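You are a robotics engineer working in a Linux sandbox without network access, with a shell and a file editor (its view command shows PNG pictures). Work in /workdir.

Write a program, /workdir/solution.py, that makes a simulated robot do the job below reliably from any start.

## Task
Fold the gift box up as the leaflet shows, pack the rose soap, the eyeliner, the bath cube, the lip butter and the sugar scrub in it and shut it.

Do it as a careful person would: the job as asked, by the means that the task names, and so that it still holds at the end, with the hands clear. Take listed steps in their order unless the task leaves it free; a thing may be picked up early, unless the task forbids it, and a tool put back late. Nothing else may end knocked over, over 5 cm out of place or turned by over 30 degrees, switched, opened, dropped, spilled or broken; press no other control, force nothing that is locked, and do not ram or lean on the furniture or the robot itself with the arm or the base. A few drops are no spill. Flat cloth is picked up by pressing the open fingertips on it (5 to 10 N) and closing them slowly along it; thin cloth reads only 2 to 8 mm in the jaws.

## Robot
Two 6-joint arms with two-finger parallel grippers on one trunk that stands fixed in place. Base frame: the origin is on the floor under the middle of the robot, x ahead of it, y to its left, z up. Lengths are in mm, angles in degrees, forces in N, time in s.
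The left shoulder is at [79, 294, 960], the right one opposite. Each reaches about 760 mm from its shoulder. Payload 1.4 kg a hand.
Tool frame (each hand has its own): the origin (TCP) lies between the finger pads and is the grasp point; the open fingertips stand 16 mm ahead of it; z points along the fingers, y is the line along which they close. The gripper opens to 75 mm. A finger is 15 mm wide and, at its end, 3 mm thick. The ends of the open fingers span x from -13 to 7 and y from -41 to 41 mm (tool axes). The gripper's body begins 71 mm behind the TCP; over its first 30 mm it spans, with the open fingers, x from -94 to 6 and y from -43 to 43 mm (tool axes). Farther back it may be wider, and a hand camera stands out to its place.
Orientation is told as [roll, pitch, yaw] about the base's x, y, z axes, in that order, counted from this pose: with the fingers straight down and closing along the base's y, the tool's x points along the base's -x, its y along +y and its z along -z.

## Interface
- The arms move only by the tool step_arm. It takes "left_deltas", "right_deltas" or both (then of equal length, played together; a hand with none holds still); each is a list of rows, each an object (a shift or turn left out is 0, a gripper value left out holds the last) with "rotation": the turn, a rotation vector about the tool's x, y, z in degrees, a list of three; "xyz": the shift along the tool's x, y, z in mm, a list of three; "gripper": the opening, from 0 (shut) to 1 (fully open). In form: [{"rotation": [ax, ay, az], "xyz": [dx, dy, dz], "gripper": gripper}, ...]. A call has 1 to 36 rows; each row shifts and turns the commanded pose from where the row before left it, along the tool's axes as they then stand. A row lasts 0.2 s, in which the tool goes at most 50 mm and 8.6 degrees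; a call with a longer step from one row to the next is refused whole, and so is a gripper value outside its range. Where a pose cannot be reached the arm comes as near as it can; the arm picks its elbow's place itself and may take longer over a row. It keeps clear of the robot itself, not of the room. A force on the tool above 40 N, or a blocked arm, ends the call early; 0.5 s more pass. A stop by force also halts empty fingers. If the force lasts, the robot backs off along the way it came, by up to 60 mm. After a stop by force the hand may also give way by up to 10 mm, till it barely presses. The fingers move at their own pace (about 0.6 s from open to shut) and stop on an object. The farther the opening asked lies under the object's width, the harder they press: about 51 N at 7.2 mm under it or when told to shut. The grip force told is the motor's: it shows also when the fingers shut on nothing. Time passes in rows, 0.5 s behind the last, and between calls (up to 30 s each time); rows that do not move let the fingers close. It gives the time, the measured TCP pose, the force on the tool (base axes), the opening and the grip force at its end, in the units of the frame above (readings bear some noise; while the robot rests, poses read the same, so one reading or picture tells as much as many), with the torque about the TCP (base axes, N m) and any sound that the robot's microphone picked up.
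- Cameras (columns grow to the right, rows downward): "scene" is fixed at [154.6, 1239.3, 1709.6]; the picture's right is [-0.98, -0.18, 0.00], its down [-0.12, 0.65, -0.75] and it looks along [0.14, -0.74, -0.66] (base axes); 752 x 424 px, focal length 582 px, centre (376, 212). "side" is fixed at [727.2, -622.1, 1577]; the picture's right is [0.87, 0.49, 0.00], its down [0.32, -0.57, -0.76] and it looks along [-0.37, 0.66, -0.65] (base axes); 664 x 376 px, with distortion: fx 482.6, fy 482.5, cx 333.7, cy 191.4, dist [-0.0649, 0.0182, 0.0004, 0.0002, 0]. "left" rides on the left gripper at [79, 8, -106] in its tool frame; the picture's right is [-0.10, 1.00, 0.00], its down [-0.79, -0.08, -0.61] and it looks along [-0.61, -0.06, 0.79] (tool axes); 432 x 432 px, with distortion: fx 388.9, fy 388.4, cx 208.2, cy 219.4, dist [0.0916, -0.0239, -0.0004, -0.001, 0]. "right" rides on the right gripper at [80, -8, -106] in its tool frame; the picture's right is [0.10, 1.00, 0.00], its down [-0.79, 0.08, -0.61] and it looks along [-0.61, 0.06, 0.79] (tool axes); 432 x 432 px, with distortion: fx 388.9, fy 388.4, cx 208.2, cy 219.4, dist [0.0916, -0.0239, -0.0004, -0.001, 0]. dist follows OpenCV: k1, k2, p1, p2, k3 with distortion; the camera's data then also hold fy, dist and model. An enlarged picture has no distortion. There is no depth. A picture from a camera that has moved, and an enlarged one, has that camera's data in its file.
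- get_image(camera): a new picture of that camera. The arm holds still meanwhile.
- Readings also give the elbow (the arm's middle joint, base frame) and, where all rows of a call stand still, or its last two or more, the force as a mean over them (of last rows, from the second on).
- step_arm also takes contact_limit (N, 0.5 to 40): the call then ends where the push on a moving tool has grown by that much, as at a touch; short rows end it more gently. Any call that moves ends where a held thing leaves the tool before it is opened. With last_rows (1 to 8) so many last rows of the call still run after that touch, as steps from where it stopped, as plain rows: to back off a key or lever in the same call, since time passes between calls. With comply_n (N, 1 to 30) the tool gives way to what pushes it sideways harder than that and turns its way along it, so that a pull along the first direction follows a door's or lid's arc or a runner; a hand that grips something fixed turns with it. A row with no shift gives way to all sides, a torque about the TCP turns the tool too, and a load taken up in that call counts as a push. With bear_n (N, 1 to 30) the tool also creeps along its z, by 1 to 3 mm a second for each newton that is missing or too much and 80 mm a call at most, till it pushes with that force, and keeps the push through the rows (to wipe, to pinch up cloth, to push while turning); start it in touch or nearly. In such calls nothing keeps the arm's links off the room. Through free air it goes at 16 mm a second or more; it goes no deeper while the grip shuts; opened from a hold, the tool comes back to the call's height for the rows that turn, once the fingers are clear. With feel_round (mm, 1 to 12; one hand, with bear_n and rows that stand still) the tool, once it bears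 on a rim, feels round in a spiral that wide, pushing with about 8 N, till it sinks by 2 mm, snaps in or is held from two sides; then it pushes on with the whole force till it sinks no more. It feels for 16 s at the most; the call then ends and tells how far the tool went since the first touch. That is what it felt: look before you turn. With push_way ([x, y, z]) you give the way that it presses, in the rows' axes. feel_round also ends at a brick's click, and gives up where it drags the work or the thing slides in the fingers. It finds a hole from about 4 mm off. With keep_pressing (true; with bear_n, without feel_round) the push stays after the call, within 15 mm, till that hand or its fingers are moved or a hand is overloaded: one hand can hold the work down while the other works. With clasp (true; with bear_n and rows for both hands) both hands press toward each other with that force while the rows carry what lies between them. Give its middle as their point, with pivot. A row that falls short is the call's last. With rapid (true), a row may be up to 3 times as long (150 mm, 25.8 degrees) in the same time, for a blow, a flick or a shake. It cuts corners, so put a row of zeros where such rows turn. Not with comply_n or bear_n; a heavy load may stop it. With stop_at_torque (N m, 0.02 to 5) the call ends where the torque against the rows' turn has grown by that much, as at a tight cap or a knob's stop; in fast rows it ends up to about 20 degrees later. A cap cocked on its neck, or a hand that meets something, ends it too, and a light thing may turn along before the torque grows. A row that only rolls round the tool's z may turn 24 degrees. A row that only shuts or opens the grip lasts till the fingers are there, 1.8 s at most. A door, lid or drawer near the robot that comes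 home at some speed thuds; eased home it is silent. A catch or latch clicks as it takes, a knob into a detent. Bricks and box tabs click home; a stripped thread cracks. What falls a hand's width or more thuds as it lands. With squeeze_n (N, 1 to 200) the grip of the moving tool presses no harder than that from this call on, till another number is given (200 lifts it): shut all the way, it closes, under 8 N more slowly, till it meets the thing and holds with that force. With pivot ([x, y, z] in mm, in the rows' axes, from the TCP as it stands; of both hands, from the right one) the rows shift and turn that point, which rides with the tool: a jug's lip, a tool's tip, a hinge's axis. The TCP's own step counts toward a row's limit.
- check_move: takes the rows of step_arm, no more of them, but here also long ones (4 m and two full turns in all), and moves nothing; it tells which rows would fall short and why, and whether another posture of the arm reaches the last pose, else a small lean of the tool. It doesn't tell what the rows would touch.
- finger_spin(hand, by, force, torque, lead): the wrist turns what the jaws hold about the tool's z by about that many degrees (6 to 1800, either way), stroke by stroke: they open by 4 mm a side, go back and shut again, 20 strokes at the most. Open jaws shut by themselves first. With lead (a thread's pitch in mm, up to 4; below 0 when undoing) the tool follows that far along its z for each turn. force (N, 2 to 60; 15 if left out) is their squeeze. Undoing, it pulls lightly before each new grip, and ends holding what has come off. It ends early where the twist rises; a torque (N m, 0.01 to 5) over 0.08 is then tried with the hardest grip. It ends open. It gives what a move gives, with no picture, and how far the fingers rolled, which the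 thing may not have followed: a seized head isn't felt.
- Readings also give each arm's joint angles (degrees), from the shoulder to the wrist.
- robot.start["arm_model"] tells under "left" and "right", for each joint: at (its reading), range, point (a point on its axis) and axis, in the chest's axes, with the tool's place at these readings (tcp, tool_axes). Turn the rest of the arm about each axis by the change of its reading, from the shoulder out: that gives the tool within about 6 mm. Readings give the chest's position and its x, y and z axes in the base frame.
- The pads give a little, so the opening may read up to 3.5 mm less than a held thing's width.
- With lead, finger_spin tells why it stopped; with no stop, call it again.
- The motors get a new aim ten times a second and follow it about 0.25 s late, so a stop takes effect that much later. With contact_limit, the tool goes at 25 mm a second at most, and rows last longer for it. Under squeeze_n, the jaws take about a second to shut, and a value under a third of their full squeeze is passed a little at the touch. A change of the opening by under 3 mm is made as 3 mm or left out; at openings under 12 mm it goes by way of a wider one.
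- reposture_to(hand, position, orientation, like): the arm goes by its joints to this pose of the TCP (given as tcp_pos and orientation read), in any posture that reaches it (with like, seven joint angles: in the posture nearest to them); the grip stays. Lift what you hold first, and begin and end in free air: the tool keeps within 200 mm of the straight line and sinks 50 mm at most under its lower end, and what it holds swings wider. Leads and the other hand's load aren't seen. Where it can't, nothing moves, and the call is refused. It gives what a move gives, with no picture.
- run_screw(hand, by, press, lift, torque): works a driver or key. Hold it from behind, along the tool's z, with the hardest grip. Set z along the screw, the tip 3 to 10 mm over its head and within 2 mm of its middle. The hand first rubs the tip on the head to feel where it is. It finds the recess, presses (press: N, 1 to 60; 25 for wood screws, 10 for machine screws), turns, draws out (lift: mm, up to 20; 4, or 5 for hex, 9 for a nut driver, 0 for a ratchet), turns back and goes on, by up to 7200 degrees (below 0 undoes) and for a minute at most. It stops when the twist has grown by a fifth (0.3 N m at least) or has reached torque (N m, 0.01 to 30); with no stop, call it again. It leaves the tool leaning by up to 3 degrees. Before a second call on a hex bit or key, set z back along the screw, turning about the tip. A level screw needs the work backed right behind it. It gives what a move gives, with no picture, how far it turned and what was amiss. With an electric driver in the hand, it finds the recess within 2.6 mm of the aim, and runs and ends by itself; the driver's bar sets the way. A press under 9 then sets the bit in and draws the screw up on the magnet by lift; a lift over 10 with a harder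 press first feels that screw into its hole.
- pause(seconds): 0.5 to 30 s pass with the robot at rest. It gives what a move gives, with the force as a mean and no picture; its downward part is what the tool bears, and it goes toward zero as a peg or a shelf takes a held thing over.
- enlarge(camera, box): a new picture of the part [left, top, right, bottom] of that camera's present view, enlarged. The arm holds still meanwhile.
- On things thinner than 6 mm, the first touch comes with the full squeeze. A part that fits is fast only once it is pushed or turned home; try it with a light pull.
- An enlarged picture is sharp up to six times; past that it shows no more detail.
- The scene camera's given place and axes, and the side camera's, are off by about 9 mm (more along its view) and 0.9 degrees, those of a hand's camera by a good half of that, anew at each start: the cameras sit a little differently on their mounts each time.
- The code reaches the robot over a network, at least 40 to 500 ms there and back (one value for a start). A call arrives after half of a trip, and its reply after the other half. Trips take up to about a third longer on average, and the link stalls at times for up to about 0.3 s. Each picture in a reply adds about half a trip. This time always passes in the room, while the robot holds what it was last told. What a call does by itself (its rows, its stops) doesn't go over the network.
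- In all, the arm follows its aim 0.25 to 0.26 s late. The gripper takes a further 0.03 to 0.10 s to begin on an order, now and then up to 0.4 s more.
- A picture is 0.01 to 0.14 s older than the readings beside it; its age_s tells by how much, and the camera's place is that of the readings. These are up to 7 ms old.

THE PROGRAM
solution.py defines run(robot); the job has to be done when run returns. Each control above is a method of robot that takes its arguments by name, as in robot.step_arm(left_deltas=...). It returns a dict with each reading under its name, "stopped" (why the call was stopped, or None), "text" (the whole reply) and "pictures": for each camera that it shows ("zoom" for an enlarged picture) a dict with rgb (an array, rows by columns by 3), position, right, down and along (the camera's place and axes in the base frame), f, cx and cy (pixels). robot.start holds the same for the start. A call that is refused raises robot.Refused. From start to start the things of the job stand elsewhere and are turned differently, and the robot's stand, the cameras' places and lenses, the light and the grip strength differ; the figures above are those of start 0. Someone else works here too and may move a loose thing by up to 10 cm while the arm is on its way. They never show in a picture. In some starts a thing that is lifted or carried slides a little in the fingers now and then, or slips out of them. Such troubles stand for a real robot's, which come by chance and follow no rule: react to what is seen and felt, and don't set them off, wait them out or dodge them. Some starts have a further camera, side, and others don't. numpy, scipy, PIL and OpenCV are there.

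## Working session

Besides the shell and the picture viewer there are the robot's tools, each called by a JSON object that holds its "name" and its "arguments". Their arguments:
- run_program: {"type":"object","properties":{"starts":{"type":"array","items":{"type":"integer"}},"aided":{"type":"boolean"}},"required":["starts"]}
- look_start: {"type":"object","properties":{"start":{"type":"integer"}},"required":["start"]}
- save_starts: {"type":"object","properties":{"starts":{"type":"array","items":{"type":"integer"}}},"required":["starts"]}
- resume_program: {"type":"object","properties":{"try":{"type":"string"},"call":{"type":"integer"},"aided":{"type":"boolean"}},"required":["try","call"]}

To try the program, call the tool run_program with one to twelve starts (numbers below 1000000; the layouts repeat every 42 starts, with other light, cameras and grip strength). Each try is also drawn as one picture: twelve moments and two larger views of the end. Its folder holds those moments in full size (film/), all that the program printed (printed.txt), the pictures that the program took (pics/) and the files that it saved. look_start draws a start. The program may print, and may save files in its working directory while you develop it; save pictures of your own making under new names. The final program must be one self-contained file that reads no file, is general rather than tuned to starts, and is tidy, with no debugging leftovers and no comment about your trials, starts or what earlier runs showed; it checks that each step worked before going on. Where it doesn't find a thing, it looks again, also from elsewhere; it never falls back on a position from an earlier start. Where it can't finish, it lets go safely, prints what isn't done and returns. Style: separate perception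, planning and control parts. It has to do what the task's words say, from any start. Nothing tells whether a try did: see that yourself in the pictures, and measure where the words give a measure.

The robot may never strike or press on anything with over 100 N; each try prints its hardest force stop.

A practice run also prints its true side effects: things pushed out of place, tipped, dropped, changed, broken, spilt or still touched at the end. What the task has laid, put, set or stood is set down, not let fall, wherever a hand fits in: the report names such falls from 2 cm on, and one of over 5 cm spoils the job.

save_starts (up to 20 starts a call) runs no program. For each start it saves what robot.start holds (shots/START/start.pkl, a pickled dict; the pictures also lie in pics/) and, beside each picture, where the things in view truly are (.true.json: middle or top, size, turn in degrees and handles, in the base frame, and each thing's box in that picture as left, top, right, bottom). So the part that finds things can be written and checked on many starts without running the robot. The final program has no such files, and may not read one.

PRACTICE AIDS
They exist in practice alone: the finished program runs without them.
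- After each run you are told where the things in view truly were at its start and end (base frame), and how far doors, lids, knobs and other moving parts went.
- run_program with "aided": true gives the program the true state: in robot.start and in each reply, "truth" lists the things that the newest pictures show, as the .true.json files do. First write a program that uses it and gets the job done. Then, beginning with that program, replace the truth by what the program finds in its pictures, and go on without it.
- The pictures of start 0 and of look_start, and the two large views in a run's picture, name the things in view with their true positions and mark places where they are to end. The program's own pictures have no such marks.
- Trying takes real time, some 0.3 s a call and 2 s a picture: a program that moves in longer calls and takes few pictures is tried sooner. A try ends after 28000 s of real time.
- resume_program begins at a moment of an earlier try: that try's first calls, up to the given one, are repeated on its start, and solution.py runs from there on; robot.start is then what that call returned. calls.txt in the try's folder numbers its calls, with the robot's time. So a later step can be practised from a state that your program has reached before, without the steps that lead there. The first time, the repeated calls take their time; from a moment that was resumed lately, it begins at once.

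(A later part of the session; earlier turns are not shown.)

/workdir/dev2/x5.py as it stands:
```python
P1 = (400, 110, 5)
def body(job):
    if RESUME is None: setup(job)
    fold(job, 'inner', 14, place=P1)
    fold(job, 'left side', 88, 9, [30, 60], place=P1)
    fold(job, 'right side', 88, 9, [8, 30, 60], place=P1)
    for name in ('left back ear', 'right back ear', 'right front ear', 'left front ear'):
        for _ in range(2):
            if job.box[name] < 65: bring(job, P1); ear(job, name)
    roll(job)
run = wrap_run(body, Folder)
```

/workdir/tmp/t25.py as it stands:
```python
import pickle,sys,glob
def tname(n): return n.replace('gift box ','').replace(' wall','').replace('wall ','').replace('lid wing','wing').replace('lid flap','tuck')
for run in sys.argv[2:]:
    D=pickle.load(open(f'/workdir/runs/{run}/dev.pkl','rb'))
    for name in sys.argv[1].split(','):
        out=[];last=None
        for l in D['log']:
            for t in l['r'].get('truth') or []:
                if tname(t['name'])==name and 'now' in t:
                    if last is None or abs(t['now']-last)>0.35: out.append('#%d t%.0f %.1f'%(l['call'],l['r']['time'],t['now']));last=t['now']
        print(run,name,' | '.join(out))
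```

{"name": "run_program", "arguments": {"starts": [41,28,18], "aided": true}}

```text
start 41: the program ran to its end; ended at 629 s after 247 calls; force stops 0; side effects: none; picture: runs/035_start41/film.png
truly, at the start (base frame, mm): gift box middle [411.0, 112.0, 741.0], turned 10.0 degrees; rose soap middle [337.0, -253.0, 750.0], turned -133.0 degrees; gift box inside top [410.0, 114.0, 743.0], turned 10.0 degrees; eyeliner middle [428.0, -165.0, 749.0], turned 24.0 degrees; bath cube middle [513.0, -164.0, 750.0], turned 62.0 degrees; lip butter middle [505.0, -251.0, 749.0], turned 114.0 degrees; sugar scrub middle [630.0, -242.0, 750.0], turned 136.0 degrees; gift box left front ear middle [323.0, -17.0, 741.0], turned to -0.0 degrees (shut 90.0, open 0.0); gift box left side middle [304.0, 94.0, 741.0], turned to -0.0 degrees (shut 90.0, open 0.0); gift box front wall middle [430.0, 1.0, 741.0], turned to -0.0 degrees (shut 90.0, open 0.0); gift box wall top middle [435.0, -29.0, 741.0], turned to -0.0 degrees (shut 90.0, open 0.0); gift box left back ear middle [285.0, 205.0, 741.0], turned to 0.0 degrees (shut 90.0, open 0.0); gift box inner wall middle [440.0, -58.0, 741.0], turned to -0.0 degrees (shut 90.0, open 0.0); gift box back wall middle [392.0, 224.0, 741.0], turned to -0.0 degrees (shut 90.0, open 0.0); gift box right front ear middle [536.0, 19.0, 741.0], turned to -0.0 degrees (shut 90.0, open 0.0); gift box right side middle [517.0, 130.0, 741.0], turned to -0.0 degrees (shut 90.0, open 0.0)
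truly, at the end (base frame, mm): gift box middle [402.0, 110.0, 742.0], turned 10.0 degrees; gift box inside top [402.0, 111.0, 743.0], turned 10.0 degrees; eyeliner middle [428.0, -165.0, 749.0], turned 24.0 degrees; bath cube middle [513.0, -164.0, 750.0], turned 62.0 degrees; lip butter middle [505.0, -251.0, 749.0], turned 114.0 degrees; sugar scrub middle [630.0, -242.0, 750.0], turned 136.0 degrees; gift box inner wall middle [420.0, 0.0, 817.0], turned to 20.1 degrees (shut 90.0, open 0.0); gift box left back ear middle [330.0, 186.0, 774.0], turned to 82.8 degrees (shut 90.0, open 0.0); gift box right back ear middle [445.0, 205.0, 773.0], turned to 83.2 degrees (shut 90.0, open 0.0); gift box wall top middle [421.0, -6.0, 789.0], turned to 29.0 degrees (shut 90.0, open 0.0); gift box back wall middle [383.0, 221.0, 742.0], turned to 0.1 degrees (shut 90.0, open 0.0); gift box front wall middle [419.0, 9.0, 763.0], turned to 55.4 degrees (shut 90.0, open 0.0); gift box left side middle [316.0, 95.0, 768.0], turned to 77.8 degrees (shut 90.0, open 0.0); gift box right front ear middle [474.0, 33.0, 773.0], turned to 82.7 degrees (shut 90.0, open 0.0); gift box left front ear middle [358.0, 15.0, 774.0], turned to 83.8 degrees (shut 90.0, open 0.0); gift box right side middle [488.0, 124.0, 768.0], turned to 78.6 degrees (shut 90.0, open 0.0)
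truly, parts that move: gift box left front ear turns from 90 (shut) to 0 (open) degrees: -0 at the start, -2.3 to 149.6 on the way, 83.8 at the end; gift box left side turns from 90 (shut) to 0 (open) degrees: -0 at the start, -0 to 136.2 on the way, 77.8 at the end; gift box front wall turns from 90 (shut) to 0 (open) degrees: -0 at the start, -0.2 to 97.2 on the way, 55.4 at the end; gift box wall top turns from 90 (shut) to 0 (open) degrees: -0 at the start, -0 to 59.2 on the way, 29 at the end; gift box left back ear turns from 90 (shut) to 0 (open) degrees: 0 at the start, -2.4 to 148.2 on the way, 82.8 at the end; gift box inner wall turns from 90 (shut) to 0 (open) degrees: -0 at the start, -0 to 43.2 on the way, 20.1 at the end; gift box back wall turns from 90 (shut) to 0 (open) degrees: -0 at the start, -0.2 to 0.1 on the way, 0.1 at the end; gift box right front ear turns from 90 (shut) to 0 (open) degrees: -0 at the start, -11.8 to 150.3 on the way, 82.7 at the end

start 28: the program ran to its end; ended at 1014 s after 562 calls; force stops 2, the hardest at 44 N; side effects: none; picture: runs/035_start28/film.png
truly, at the start (base frame, mm): gift box middle [392.0, 109.0, 741.0], turned -7.0 degrees; rose soap middle [429.0, -223.0, 750.0], turned -128.0 degrees; gift box inside top [392.0, 110.0, 743.0], turned -7.0 degrees; eyeliner middle [626.0, -139.0, 749.0], turned -136.0 degrees; bath cube middle [538.0, -172.0, 750.0], turned 163.0 degrees; lip butter middle [353.0, -156.0, 749.0], turned 66.0 degrees; sugar scrub middle [634.0, -308.0, 750.0], turned 85.0 degrees; gift box left side middle [285.0, 121.0, 741.0], turned to -0.0 degrees (shut 90.0, open 0.0); gift box left front ear middle [272.0, 9.0, 741.0], turned to -0.0 degrees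 (shut 90.0, open 0.0); gift box front wall middle [379.0, -4.0, 741.0], turned to -0.0 degrees (shut 90.0, open 0.0); gift box left back ear middle [298.0, 233.0, 741.0], turned to 0.0 degrees (shut 90.0, open 0.0); gift box back wall middle [405.0, 221.0, 741.0], turned to -0.0 degrees (shut 90.0, open 0.0); gift box wall top middle [376.0, -34.0, 741.0], turned to -0.0 degrees (shut 90.0, open 0.0); gift box inner wall middle [372.0, -63.0, 741.0], turned to -0.0 degrees (shut 90.0, open 0.0); gift box right side middle [500.0, 96.0, 741.0], turned to -0.0 degrees (shut 90.0, open 0.0); gift box right front ear middle [487.0, -16.0, 741.0], turned to -0.0 degrees (shut 90.0, open 0.0)
truly, at the end (base frame, mm): gift box middle [396.0, 110.0, 742.0], turned 0.0 degrees; rose soap middle [429.0, -223.0, 750.0], turned -128.0 degrees; gift box inside top [396.0, 112.0, 743.0], turned 0.0 degrees; eyeliner middle [626.0, -139.0, 749.0], turned -136.0 degrees; bath cube middle [538.0, -172.0, 750.0], turned 163.0 degrees; lip butter middle [353.0, -156.0, 749.0], turned 66.0 degrees; sugar scrub middle [634.0, -308.0, 750.0], turned 85.0 degrees; gift box inner wall middle [396.0, -3.0, 818.0], turned to 25.4 degrees (shut 90.0, open 0.0); gift box wall top middle [397.0, -7.0, 789.0], turned to 17.4 degrees (shut 90.0, open 0.0); gift box front wall middle [396.0, 9.0, 764.0], turned to 56.4 degrees (shut 90.0, open 0.0); gift box left front ear middle [334.0, 22.0, 776.0], turned to 80.4 degrees (shut 90.0, open 0.0); gift box right front ear middle [457.0, 24.0, 775.0], turned to 83.3 degrees (shut 90.0, open 0.0); gift box right back ear middle [457.0, 197.0, 775.0], turned to 82.8 degrees (shut 90.0, open 0.0); gift box left back ear middle [334.0, 197.0, 776.0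], turned to 82.3 degrees (shut 90.0, open 0.0); gift box right side middle [485.0, 110.0, 767.0], turned to 73.8 degrees (shut 90.0, open 0.0); gift box left side middle [306.0, 110.0, 767.0], turned to 71.9 degrees (shut 90.0, open 0.0)
truly, parts that move: gift box left side turns from 90 (shut) to 0 (open) degrees: -0 at the start, -0 to 122.5 on the way, 71.9 at the end; gift box left front ear turns from 90 (shut) to 0 (open) degrees: -0 at the start, -0 to 144.3 on the way, 80.4 at the end; gift box front wall turns from 90 (shut) to 0 (open) degrees: -0 at the start, -0.2 to 99 on the way, 56.4 at the end; gift box left back ear turns from 90 (shut) to 0 (open) degrees: 0 at the start, 0 to 147.2 on the way, 82.3 at the end; gift box back wall turns from 90 (shut) to 0 (open) degrees: -0 at the start, -0.2 to -0 on the way, 0 at the end; gift box wall top turns from 90 (shut) to 0 (open) degrees: -0 at the start, -0 to 37.3 on the way, 17.4 at the end; gift box inner wall turns from 90 (shut) to 0 (open) degrees: -0 at the start, -0 to 50.1 on the way, 25.4 at the end; gift box right side turns from 90 (shut) to 0 (open) degrees: -0 at the start, -0 to 140.1 on the way, 73.8 at the end

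start 18: the program ran to its end; ended at 659 s after 280 calls; force stops 0; side effects: none; picture: runs/035_start18/film.png
truly, at the start (base frame, mm): gift box middle [385.0, 137.0, 741.0], turned 7.0 degrees; rose soap middle [220.0, -183.0, 750.0], turned 49.0 degrees; gift box inside top [385.0, 138.0, 743.0], turned 7.0 degrees; eyeliner middle [393.0, -234.0, 749.0], turned 74.0 degrees; bath cube middle [443.0, -151.0, 750.0], turned 73.0 degrees; lip butter middle [270.0, -301.0, 749.0], turned -22.0 degrees; sugar scrub middle [377.0, -125.0, 750.0], turned -86.0 degrees; gift box left front ear middle [292.0, 11.0, 741.0], turned to -0.0 degrees (shut 90.0, open 0.0); gift box left side middle [278.0, 123.0, 741.0], turned to -0.0 degrees (shut 90.0, open 0.0); gift box front wall middle [399.0, 24.0, 741.0], turned to -0.0 degrees (shut 90.0, open 0.0); gift box wall top middle [403.0, -5.0, 741.0], turned to -0.0 degrees (shut 90.0, open 0.0); gift box inner wall middle [407.0, -35.0, 741.0], turned to -0.0 degrees (shut 90.0, open 0.0); gift box left back ear middle [264.0, 235.0, 741.0], turned to 0.0 degrees (shut 90.0, open 0.0); gift box right front ear middle [506.0, 39.0, 741.0], turned to -0.0 degrees (shut 90.0, open 0.0); gift box back wall middle [371.0, 249.0, 741.0], turned to -0.0 degrees (shut 90.0, open 0.0); gift box right side middle [492.0, 150.0, 741.0], turned to -0.0 degrees (shut 90.0, open 0.0)
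truly, at the end (base frame, mm): gift box middle [401.0, 118.0, 742.0], turned 6.0 degrees; rose soap middle [220.0, -183.0, 750.0], turned 49.0 degrees; gift box inside top [401.0, 119.0, 743.0], turned 6.0 degrees; eyeliner middle [393.0, -234.0, 749.0], turned 74.0 degrees; bath cube middle [443.0, -151.0, 750.0], turned 73.0 degrees; lip butter middle [270.0, -301.0, 749.0], turned -22.0 degrees; sugar scrub middle [377.0, -125.0, 750.0], turned -86.0 degrees; gift box left back ear middle [331.0, 200.0, 775.0], turned to 78.7 degrees (shut 90.0, open 0.0); gift box inner wall middle [413.0, 3.0, 818.0], turned to 24.0 degrees (shut 90.0, open 0.0); gift box left side middle [312.0, 109.0, 767.0], turned to 73.2 degrees (shut 90.0, open 0.0); gift box wall top middle [413.0, 1.0, 789.0], turned to 17.8 degrees (shut 90.0, open 0.0); gift box back wall middle [389.0, 230.0, 742.0], turned to 0.0 degrees (shut 90.0, open 0.0); gift box right back ear middle [452.0, 210.0, 775.0], turned to 82.6 degrees (shut 90.0, open 0.0); gift box left front ear middle [349.0, 24.0, 775.0], turned to 80.2 degrees (shut 90.0, open 0.0); gift box front wall middle [411.0, 17.0, 764.0], turned to 55.8 degrees (shut 90.0, open 0.0); gift box right front ear middle [470.0, 36.0, 775.0], turned to 80.5 degrees (shut 90.0, open 0.0)
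truly, parts that move: gift box left front ear turns from 90 (shut) to 0 (open) degrees: -0 at the start, -0 to 145.7 on the way, 80.2 at the end; gift box left side turns from 90 (shut) to 0 (open) degrees: -0 at the start, -0 to 128.8 on the way, 73.2 at the end; gift box front wall turns from 90 (shut) to 0 (open) degrees: -0 at the start, -0.1 to 98.7 on the way, 55.8 at the end; gift box wall top turns from 90 (shut) to 0 (open) degrees: -0 at the start, -0 to 39.3 on the way, 17.8 at the end; gift box inner wall turns from 90 (shut) to 0 (open) degrees: -0 at the start, -0 to 46.8 on the way, 24 at the end; gift box left back ear turns from 90 (shut) to 0 (open) degrees: 0 at the start, 0 to 141.6 on the way, 78.7 at the end; gift box right front ear turns from 90 (shut) to 0 (open) degrees: -0 at the start, -7.5 to 144.3 on the way, 80.5 at the end; gift box back wall turns from 90 (shut) to 0 (open) degrees: -0 at the start, -0.2 to -0 on the way, 0 at the end
```

```bash
cd /workdir; ls runs | tail -3; for s in 41 28 18; do python3 tmp/t25.py "left side,right side" 035_start$s | cut -c1-900; grep -A40 "^roll" runs/035_start$s/log.txt | grep -v "look #" | sed -E 's/ \| [0-9]*,[0-9]*,[-0-9]*/|/; s/ +/ /g; s/[lr]be=[0-9]* ?//g' | tail -16 | cut -c1-150; done
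```

```text
035_start18
035_start28
035_start41
035_start41 left side #1 t3 -0.0 | #39 t86 42.5 | #40 t90 15.4 | #47 t103 59.3 | #48 t106 26.6 | #56 t121 72.1 | #57 t124 34.7 | #64 t136 119.3 | #65 t138 118.8 | #66 t139 124.1 | #67 t142 67.9 | #82 t164 134.2 | #84 t198 79.8 | #91 t209 135.6 | #92 t239 136.2 | #94 t273 81.1 | #113 t313 80.7 | #160 t496 77.4 | #202 t567 80.5 | #205 t573 79.7 | #224 t603 79.1 | #231 t612 78.7 | #233 t615 77.7 | #235 t616 76.1 | #237 t618 76.7 | #239 t620 77.5 | #241 t622 77.9 | #243 t624 78.7 | #245 t626 77.8
035_start41 right side #3 t7 -0.0 | #102 t293 52.9 | #103 t296 21.9 | #113 t313 76.7 | #114 t316 37.6 | #124 t335 135.9 | #127 t349 79.3 | #135 t361 139.1 | #136 t392 140.4 | #137 t395 83.8 | #144 t406 140.4 | #145 t437 141.9 | #147 t471 84.7 | #174 t519 77.2 | #189 t543 83.3 | #190 t546 80.9 | #207 t578 80.0 | #245 t626 78.6
 insist #227 t606 r [ 6.5 -140.8 34.9] tilt-48.7 F [-3 0 1] w0.0/0 g38| fro=45 inn=19 lfe=84 ls=79 rfe=83 top=3
 insist #228 t608 r [ 3.5 -176.1 38.5] tilt-54.6 F [2 0 0] w0.0/0 g39| fro=45 inn=19 ls=79 rfe=83 rs=80 top=3
 insist #229 t609 r [ 3.6 -163. 57.1] tilt-55.0 F [ 2 -1 -1] w49.8/50 g0| fro=45 inn=19 ls=79 rfe=83 rs=80 top=3
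 insist #230 t611 r [ 2.8 -122.2 58.6] tilt-55.3 F [1 0 1] w49.8/50 g0| fro=71 inn=19 lfe=85 ls=79 rfe=85 top=4
 insist #231 t612 r [ 4.2 -92.6 62.5] tilt-55.6 F [ 1 -1 0] w49.8/50 g0| fro=90 inn=21 lfe=90 ls=79 rfe=90 top=5
 settled #232 t613 r [ 2.4 -87.5 61.3] tilt55.8 F [ 0 -1 1] w49.8/50 g0| fro=91 inn=24 lfe=91 ls=79 rfe=91 top=7
 insist #233 t615 r [ 2.6 -78. 58.6] tilt-38.0 F [ 4 -2 2] w49.5/50 g0| fro=95 inn=39 lfe=119 ls=78 rfe=124 top=17
 settled #233 t615 r [ 2.6 -78. 58.6] tilt-38.0 F [ 4 -2 2] w49.5/50 g0| fro=95 inn=39 lfe=119 ls=78 rfe=124 top=17
 insist #235 t616 r [ 1.3 -72. 55.2] tilt-20.5 F [ 0 -5 8] w49.5/50 g0| fro=97 inn=40 lfe=126 ls=76 rfe=136 top=38
 insist #237 t618 r [ 2.4 -71.8 60.1] tilt-6.9 F [ 3 -8 23] w45.0/46 g0| fro=97 inn=40 lfe=127 ls=77 rfe=134 top=38
 insist #239 t620 r [ -0. -66.7 55.2] tilt-3.5 F [ 4 -3 30] w33.2/34 g0| fro=97 inn=40 lfe=129 ls=78 rfe=131 top=40
 insist #241 t622 r [ 0.5 -62.8 56.1] tilt-5.1 F [ 1 -2 34] w20.0/18 g9| fro=97 inn=30 lfe=132 ls=78 rfe=133 top=49
 insist #243 t624 r [ -0.7 -65.5 53.9] tilt-5.5 F [ 2 1 37] w0.0/0 g38| fro=97 inn=19 lfe=135 ls=79 rfe=136 top=59
 insist #245 t626 r [ 4.8 -59.1 120.4] tilt-5.9 F [-2 -2 -1] w40.0/40 g0| fro=55 inn=20 lfe=84 ls=78 rs=79 top=29
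 let_go #246 t628 l [-3.9 40.8 79.5] tilt0.4 F [ 0 0 -2] w0.0/0 g35| fro=55 inn=20 lfe=84 ls=78 rfe=83 top=29
MARK roll 247 t628 402,110,10 fro=55 inn=20 lfe=84 ls=78 rfe=83 top=29
035_start28 left side #1 t3 -0.0 | #76 t141 7.9 | #103 t185 43.2 | #104 t188 14.0 | #128 t225 53.4 | #129 t228 23.7 | #160 t272 63.9 | #161 t275 29.9 | #190 t316 103.7 | #191 t319 51.6 | #206 t342 122.5 | #208 t375 72.0 | #232 t408 121.6 | #235 t473 72.1 | #249 t502 71.7 | #418 t756 71.3 | #455 t843 71.7 | #456 t846 71.2 | #457 t848 70.3 | #524 t956 70.9 | #525 t958 70.4 | #529 t969 69.5 | #551 t1001 71.0 | #553 t1002 72.3 | #555 t1005 73.8 | #557 t1006 74.9 | #559 t1008 73.8 | #560 t1011 71.9
035_start28 right side #5 t10 -0.0 | #249 t502 9.9 | #281 t553 63.1 | #282 t556 29.6 | #312 t596 43.6 | #313 t599 30.1 | #351 t648 63.7 | #352 t650 77.8 | #353 t651 102.9 | #354 t655 49.8 | #385 t700 138.6 | #386 t708 140.1 | #387 t711 82.8 | #418 t756 136.5 | #419 t786 137.8 | #420 t790 82.8 | #494 t905 76.4 | #508 t927 78.6 | #560 t1011 73.8
 insist #544 t992 r [ 0.1 -172.8 40.3] tilt-56.1 F [0 0 0] w0.0/0 g45| fro=43 inn=22 ls=69 rfe=83 rs=78 top=2
 insist #545 t994 r [ -0.2 -159.6 58.6] tilt-56.2 F [ 2 -1 -1] w49.9/50 g0| fro=46 inn=22 ls=69 rfe=83 rs=78 top=2
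 insist #546 t995 r [ -1.1 -118.5 62.6] tilt-56.4 F [-2 -2 -1] w49.9/50 g0| fro=72 inn=23 lfe=82 ls=69 rfe=85 top=3
 insist #547 t997 r [ 0.1 -87.4 63.9] tilt56.2 F [-2 -2 1] w49.9/50 g0| fro=91 inn=27 lfe=94 ls=69 rfe=91 top=5
 settled #547 t997 r [ 0.1 -87.4 63.9] tilt56.2 F [-2 -2 1] w49.9/50 g0| fro=91 inn=27 lfe=94 ls=69 rfe=91 top=5
 insist #548 t998 r [ -0. -79.3 60.5] tilt-38.3 F [-2 -5 1] w49.9/50 g0| fro=96 inn=40 lfe=107 ls=70 rfe=126 top=12
 settled #549 t999 r [ -1.3 -76.4 58.8] tilt-38.2 F [-2 -4 2] w49.9/50 g0| fro=96 inn=42 lfe=109 ls=70 rfe=129 top=12
 insist #551 t1001 r [ -1.8 -75.6 58.6] tilt-20.7 F [ 0 -11 11] w49.5/50 g0| fro=99 inn=46 lfe=119 ls=71 rfe=137 top=19
 insist #553 t1002 r [ -0.7 -75.2 62.8] tilt-6.3 F [ 3 -9 26] w45.2/46 g0| fro=99 inn=48 lfe=122 ls=72 rfe=135 top=23
 insist #555 t1005 r [ -3.4 -69.1 56.7] tilt-3.5 F [ 3 -7 33] w33.1/34 g0| fro=99 inn=49 lfe=126 ls=74 rfe=130 top=26
 insist #557 t1006 r [ -2.8 -63.7 55.5] tilt-5.7 F [ 1 -4 37] w19.9/18 g9| fro=98 inn=38 lfe=129 ls=75 rfe=131 top=37
 STOP 559 stopped in row 4 (right hand): the force on the tool passed its limit at 44 N (the reading []
 insist #559 t1008 r [ -2.6 -61.8 60.5] tilt-6.8 F [-2 -4 13] w0.0/0 g0| fro=98 inn=36 lfe=128 ls=74 rfe=131 top=37
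 insist #560 t1011 r [ -3.4 -67.5 116.1] tilt-4.3 F [-4 -4 -1] w40.2/40 g0| fro=56 inn=25 lfe=81 ls=72 rs=74 top=17
 let_go #561 t1013 l [ 15.4 38.2 140.5] tilt1.5 F [ 0 0 -2] w0.0/0 g41| fro=56 inn=25 lfe=80 ls=72 rfe=83 rs=74 top=17
MARK roll 562 t1013 396,110,0 fro=56 inn=25 lfe=80 ls=72 rfe=83 rs=74 top=17
035_start18 left side #1 t4 -0.0 | #50 t94 37.6 | #51 t96 12.9 | #58 t107 50.9 | #59 t110 22.2 | #66 t119 60.8 | #67 t122 27.9 | #77 t134 67.3 | #78 t138 32.5 | #97 t162 103.7 | #98 t165 51.3 | #105 t176 121.4 | #107 t209 70.8 | #115 t221 128.8 | #116 t252 127.2 | #118 t286 74.3 | #136 t324 73.9 | #200 t532 75.4 | #202 t537 73.2 | #240 t601 74.1 | #241 t604 72.6 | #245 t614 71.0 | #270 t649 72.4 | #272 t651 73.6 | #274 t653 74.6 | #276 t654 75.4 | #278 t656 73.2
035_start18 right side #1 t4 -0.0 | #126 t305 10.4 | #136 t324 62.5 | #137 t328 29.3 | #145 t343 88.9 | #146 t346 43.8 | #156 t360 138.5 | #157 t368 139.4 | #158 t372 82.3 | #165 t387 138.6 | #166 t417 139.8 | #167 t420 83.4 | #177 t434 139.0 | #178 t464 139.4 | #180 t498 83.4 | #213 t554 77.0 | #228 t577 78.8 | #231 t583 78.3
 insist #261 t639 r [ 0.9 -138. 35.4] tilt-49.9 F [-2 0 1] w0.0/0 g35| fro=42 inn=20 lfe=80 ls=71 rfe=80 top=2
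 insist #262 t640 r [ 1.2 -173.6 38.2] tilt-56.1 F [0 0 0] w0.0/0 g34| fro=42 inn=20 lfe=80 ls=71 rfe=80 top=2
 insist #263 t642 r [ 1.2 -158.9 58.6] tilt-55.8 F [ 2 0 -1] w50.0/50 g0| fro=47 inn=20 lfe=80 ls=71 rfe=80 top=2
 insist #264 t643 r [ 1. -118.2 62.7] tilt-56.4 F [ 2 -1 -2] w50.0/50 g0| fro=73 inn=21 lfe=83 ls=71 rfe=85 top=3
 insist #265 t645 r [ 1.9 -89.2 63.3] tilt56.1 F [-3 -3 1] w50.0/50 g0| fro=91 inn=25 lfe=93 ls=71 rfe=91 top=6
 settled #265 t645 r [ 1.9 -89.2 63.3] tilt56.1 F [-3 -3 1] w50.0/50 g0| fro=91 inn=25 lfe=93 ls=71 rfe=91 top=6
 insist #266 t646 r [ 2.4 -79.9 60.1] tilt-38.7 F [-2 -3 2] w50.0/50 g0| fro=96 inn=38 lfe=107 ls=71 rfe=124 top=14
 settled #266 t646 r [ 2.4 -79.9 60.1] tilt-38.7 F [-2 -3 2] w50.0/50 g0| fro=96 inn=38 lfe=107 ls=71 rfe=124 top=14
 insist #268 t648 r [ 2.1 -77.3 59.5] tilt-21.1 F [-1 -8 10] w49.7/50 g0| fro=98 inn=43 lfe=118 ls=71 rfe=136 top=22
 insist #270 t649 r [ 4.4 -73.8 64.4] tilt-6.8 F [ 3 -8 24] w45.4/46 g0| fro=99 inn=45 lfe=121 ls=72 rfe=134 top=24
 insist #272 t651 r [ 2. -67.9 58.4] tilt-4.2 F [ 2 -7 30] w33.5/34 g0| fro=98 inn=47 lfe=124 ls=74 rfe=130 top=27
 insist #274 t653 r [ 1.8 -62. 57. ] tilt-6.6 F [ 4 0 35] w20.2/18 g9| fro=98 inn=43 lfe=126 ls=75 rfe=128 top=32
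 insist #276 t654 r [ 1.4 -63.6 56. ] tilt-6.8 F [-2 -2 36] w0.0/0 g38| fro=98 inn=37 lfe=129 ls=75 rfe=130 top=39
 insist #278 t656 r [ 2.6 -67.7 122.8] tilt-6.6 F [-4 -3 0] w40.0/40 g0| fro=56 inn=24 lfe=80 ls=73 rfe=81 top=18
 let_go #279 t658 l [-33.7 45. 72. ] tilt-0.1 F [ 1 0 -2] w0.0/0 g38| fro=56 inn=24 lfe=80 ls=73 rfe=80 top=18
MARK roll 280 t658 401,118,6 fro=56 inn=24 lfe=80 ls=73 rfe=80 top=18
```

```bash
cd /workdir
for s in 41 28 18; do echo == $s; grep -A4 -E "^Sweep left" runs/035_start$s/log.txt | grep -v -E "look|move|touch|^--" | cut -c1-130; done; grep -c "^drag " runs/035_start28/log.txt; grep -E "^drag" runs/035_start28/log.txt | head -12
```

```text
== 41
Sweep left side ang 34 in 24 top 40 lean 0 flip -1 K 2.1 to 132
  STOP 64 stopped in row 24 (left hand): the held thing left the tool; the commanded pose is now the []
  insist #64 t136 l [-74.6   3.8  15.7] tilt42.6 F [-2  1  2] w11.0/11 g1 | 407,125,11 inn=17 ls=119
Sweep left side ang 67 in 47 top 35 lean 0 flip -1 K 1.8 to 148
  insist #82 t164 l [-53.9   0.8  15.2] tilt36.8 F [-8  0  7] w22.0/21 g3 | 414,113,10 inn=17 ls=134
  insist #84 t198 l [-75.2   3.3  75.5] tilt0.3 F [-1 -1  1] w75.0/75 g0 | 415,114,10 inn=17 ls=80
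Sweep left side ang 79 in 52 top 35 lean 0 flip -1 K 2.1 to 148
  insist #91 t209 l [-50.8  41.3  17.9] tilt37.2 F [-7  1  8] w26.0/24 g3 | 416,114,10 ls=136
  insist #94 t273 l [-70.1  40.7  76. ] tilt0.6 F [ 4 -1 -2] w75.0/75 g0 | 417,114,10 ls=81
== 28
Sweep left side ang 30 in 22 top 35 lean 0 flip -1 K 2.5 to 127
  insist #190 t316 l [-80.9   0.7  14.9] tilt38.0 F [ 0  1 12] w21.1/11 g0 | 400,114,-5 inn=21 ls=104
  insist #191 t319 l [-98.9   0.6  74.2] tilt-0.1 F [ 1 -2 -1] w74.9/75 g0 | 400,114,-5 inn=21 ls=52
Sweep left side ang 52 in 35 top 30 lean 0 flip -1 K 2.2 to 148
  insist #206 t342 l [-66.    1.   11.8] tilt32.7 F [-3  1 14] w16.8/15 g3 | 401,114,-5 inn=21 ls=122
  insist #208 t375 l [-82.8   2.1  76.2] tilt0.4 F [ 2 -2 -1] w74.9/75 g0 | 405,114,-5 inn=21 ls=72
Sweep left side ang 71 in 51 top 30 lean 0 flip -1 K 2.0 to 148
  insist #232 t408 l [-52.5  -1.4  13.7] tilt32.1 F [-6  3  5] w25.0/24 g1 | 410,111,-4 inn=21 ls=122
  insist #235 t473 l [-70.3   1.9  76.1] tilt0.2 F [ 3 -1 -1] w74.9/75 g0 | 411,111,-4 inn=21 ls=72
== 18
Sweep left side ang 32 in 23 top 35 lean 0 flip -1 K 2.1 to 127
  insist #97 t162 l [-81.4   2.9  16.7] tilt39.2 F [-2 -2 13] w24.1/12 g0 | 398,121,6 inn=19 ls=104
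  insist #98 t165 l [-94.2   0.5  77.4] tilt0.0 F [ 3 -2  0] w74.9/75 g0 | 400,121,7 inn=19 ls=51
Sweep left side ang 51 in 34 top 30 lean 0 flip -1 K 2.0 to 148
  insist #105 t176 l [-66.3   2.5  12.1] tilt32.1 F [ 1 -3 16] w14.0/14 g2 | 405,122,7 inn=19 ls=121
  insist #107 t209 l [-86.3   1.2  74. ] tilt0.0 F [ 3 -2 -1] w74.9/75 g0 | 406,123,7 inn=19 ls=71
Sweep left side ang 70 in 50 top 30 lean 0 flip -1 K 1.8 to 148
  insist #115 t221 l [-57.9  -0.6  15. ] tilt32.9 F [-4  1  7] w25.6/24 g2 | 407,122,7 inn=19 ls=129
  insist #118 t286 l [-70.6  -1.   78.5] tilt0.1 F [ 2 -2 -2] w74.9/75 g0 | 414,124,8 inn=19 ls=74
42
drag [388.9 107.6  -6.6] l at [ 0 39  3] z [ 0.  0. -1.] x [-0.5 -0.9  0. ]
dragged [-11.8  -3.5 -11.8]
drag [388.2 106.5  -6.8] l at [ 0 39  3] z [ 0.  0. -1.] x [-0.5 -0.9  0. ]
dragged [-11.8  -3.6 -11.8]
drag [388.2 106.4  -6.8] l at [ 0 39  3] z [ 0.  0. -1.] x [-0.5 -0.9  0. ]
dragged [-10.9  -2.8 -11.6]
drag [388.6 113.7  -6. ] l at [ 0 39  3] z [ 0.  0. -1.] x [-0.9  0.5  0. ]
dragged [-12.3  -3.5 -11.2]
drag [387.7 106.5  -6.2] l at [ 0 40  3] z [ 0.  0. -1.] x [-0.9  0.5  0. ]
dragged [-10.2   1.2 -10.7]
drag [389.8 111.2  -5.7] l at [ 0 40  3] z [ 0.  0. -1.] x [-0.9  0.5  0. ]
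dragged [-10.1   7.6 -10.6]
```

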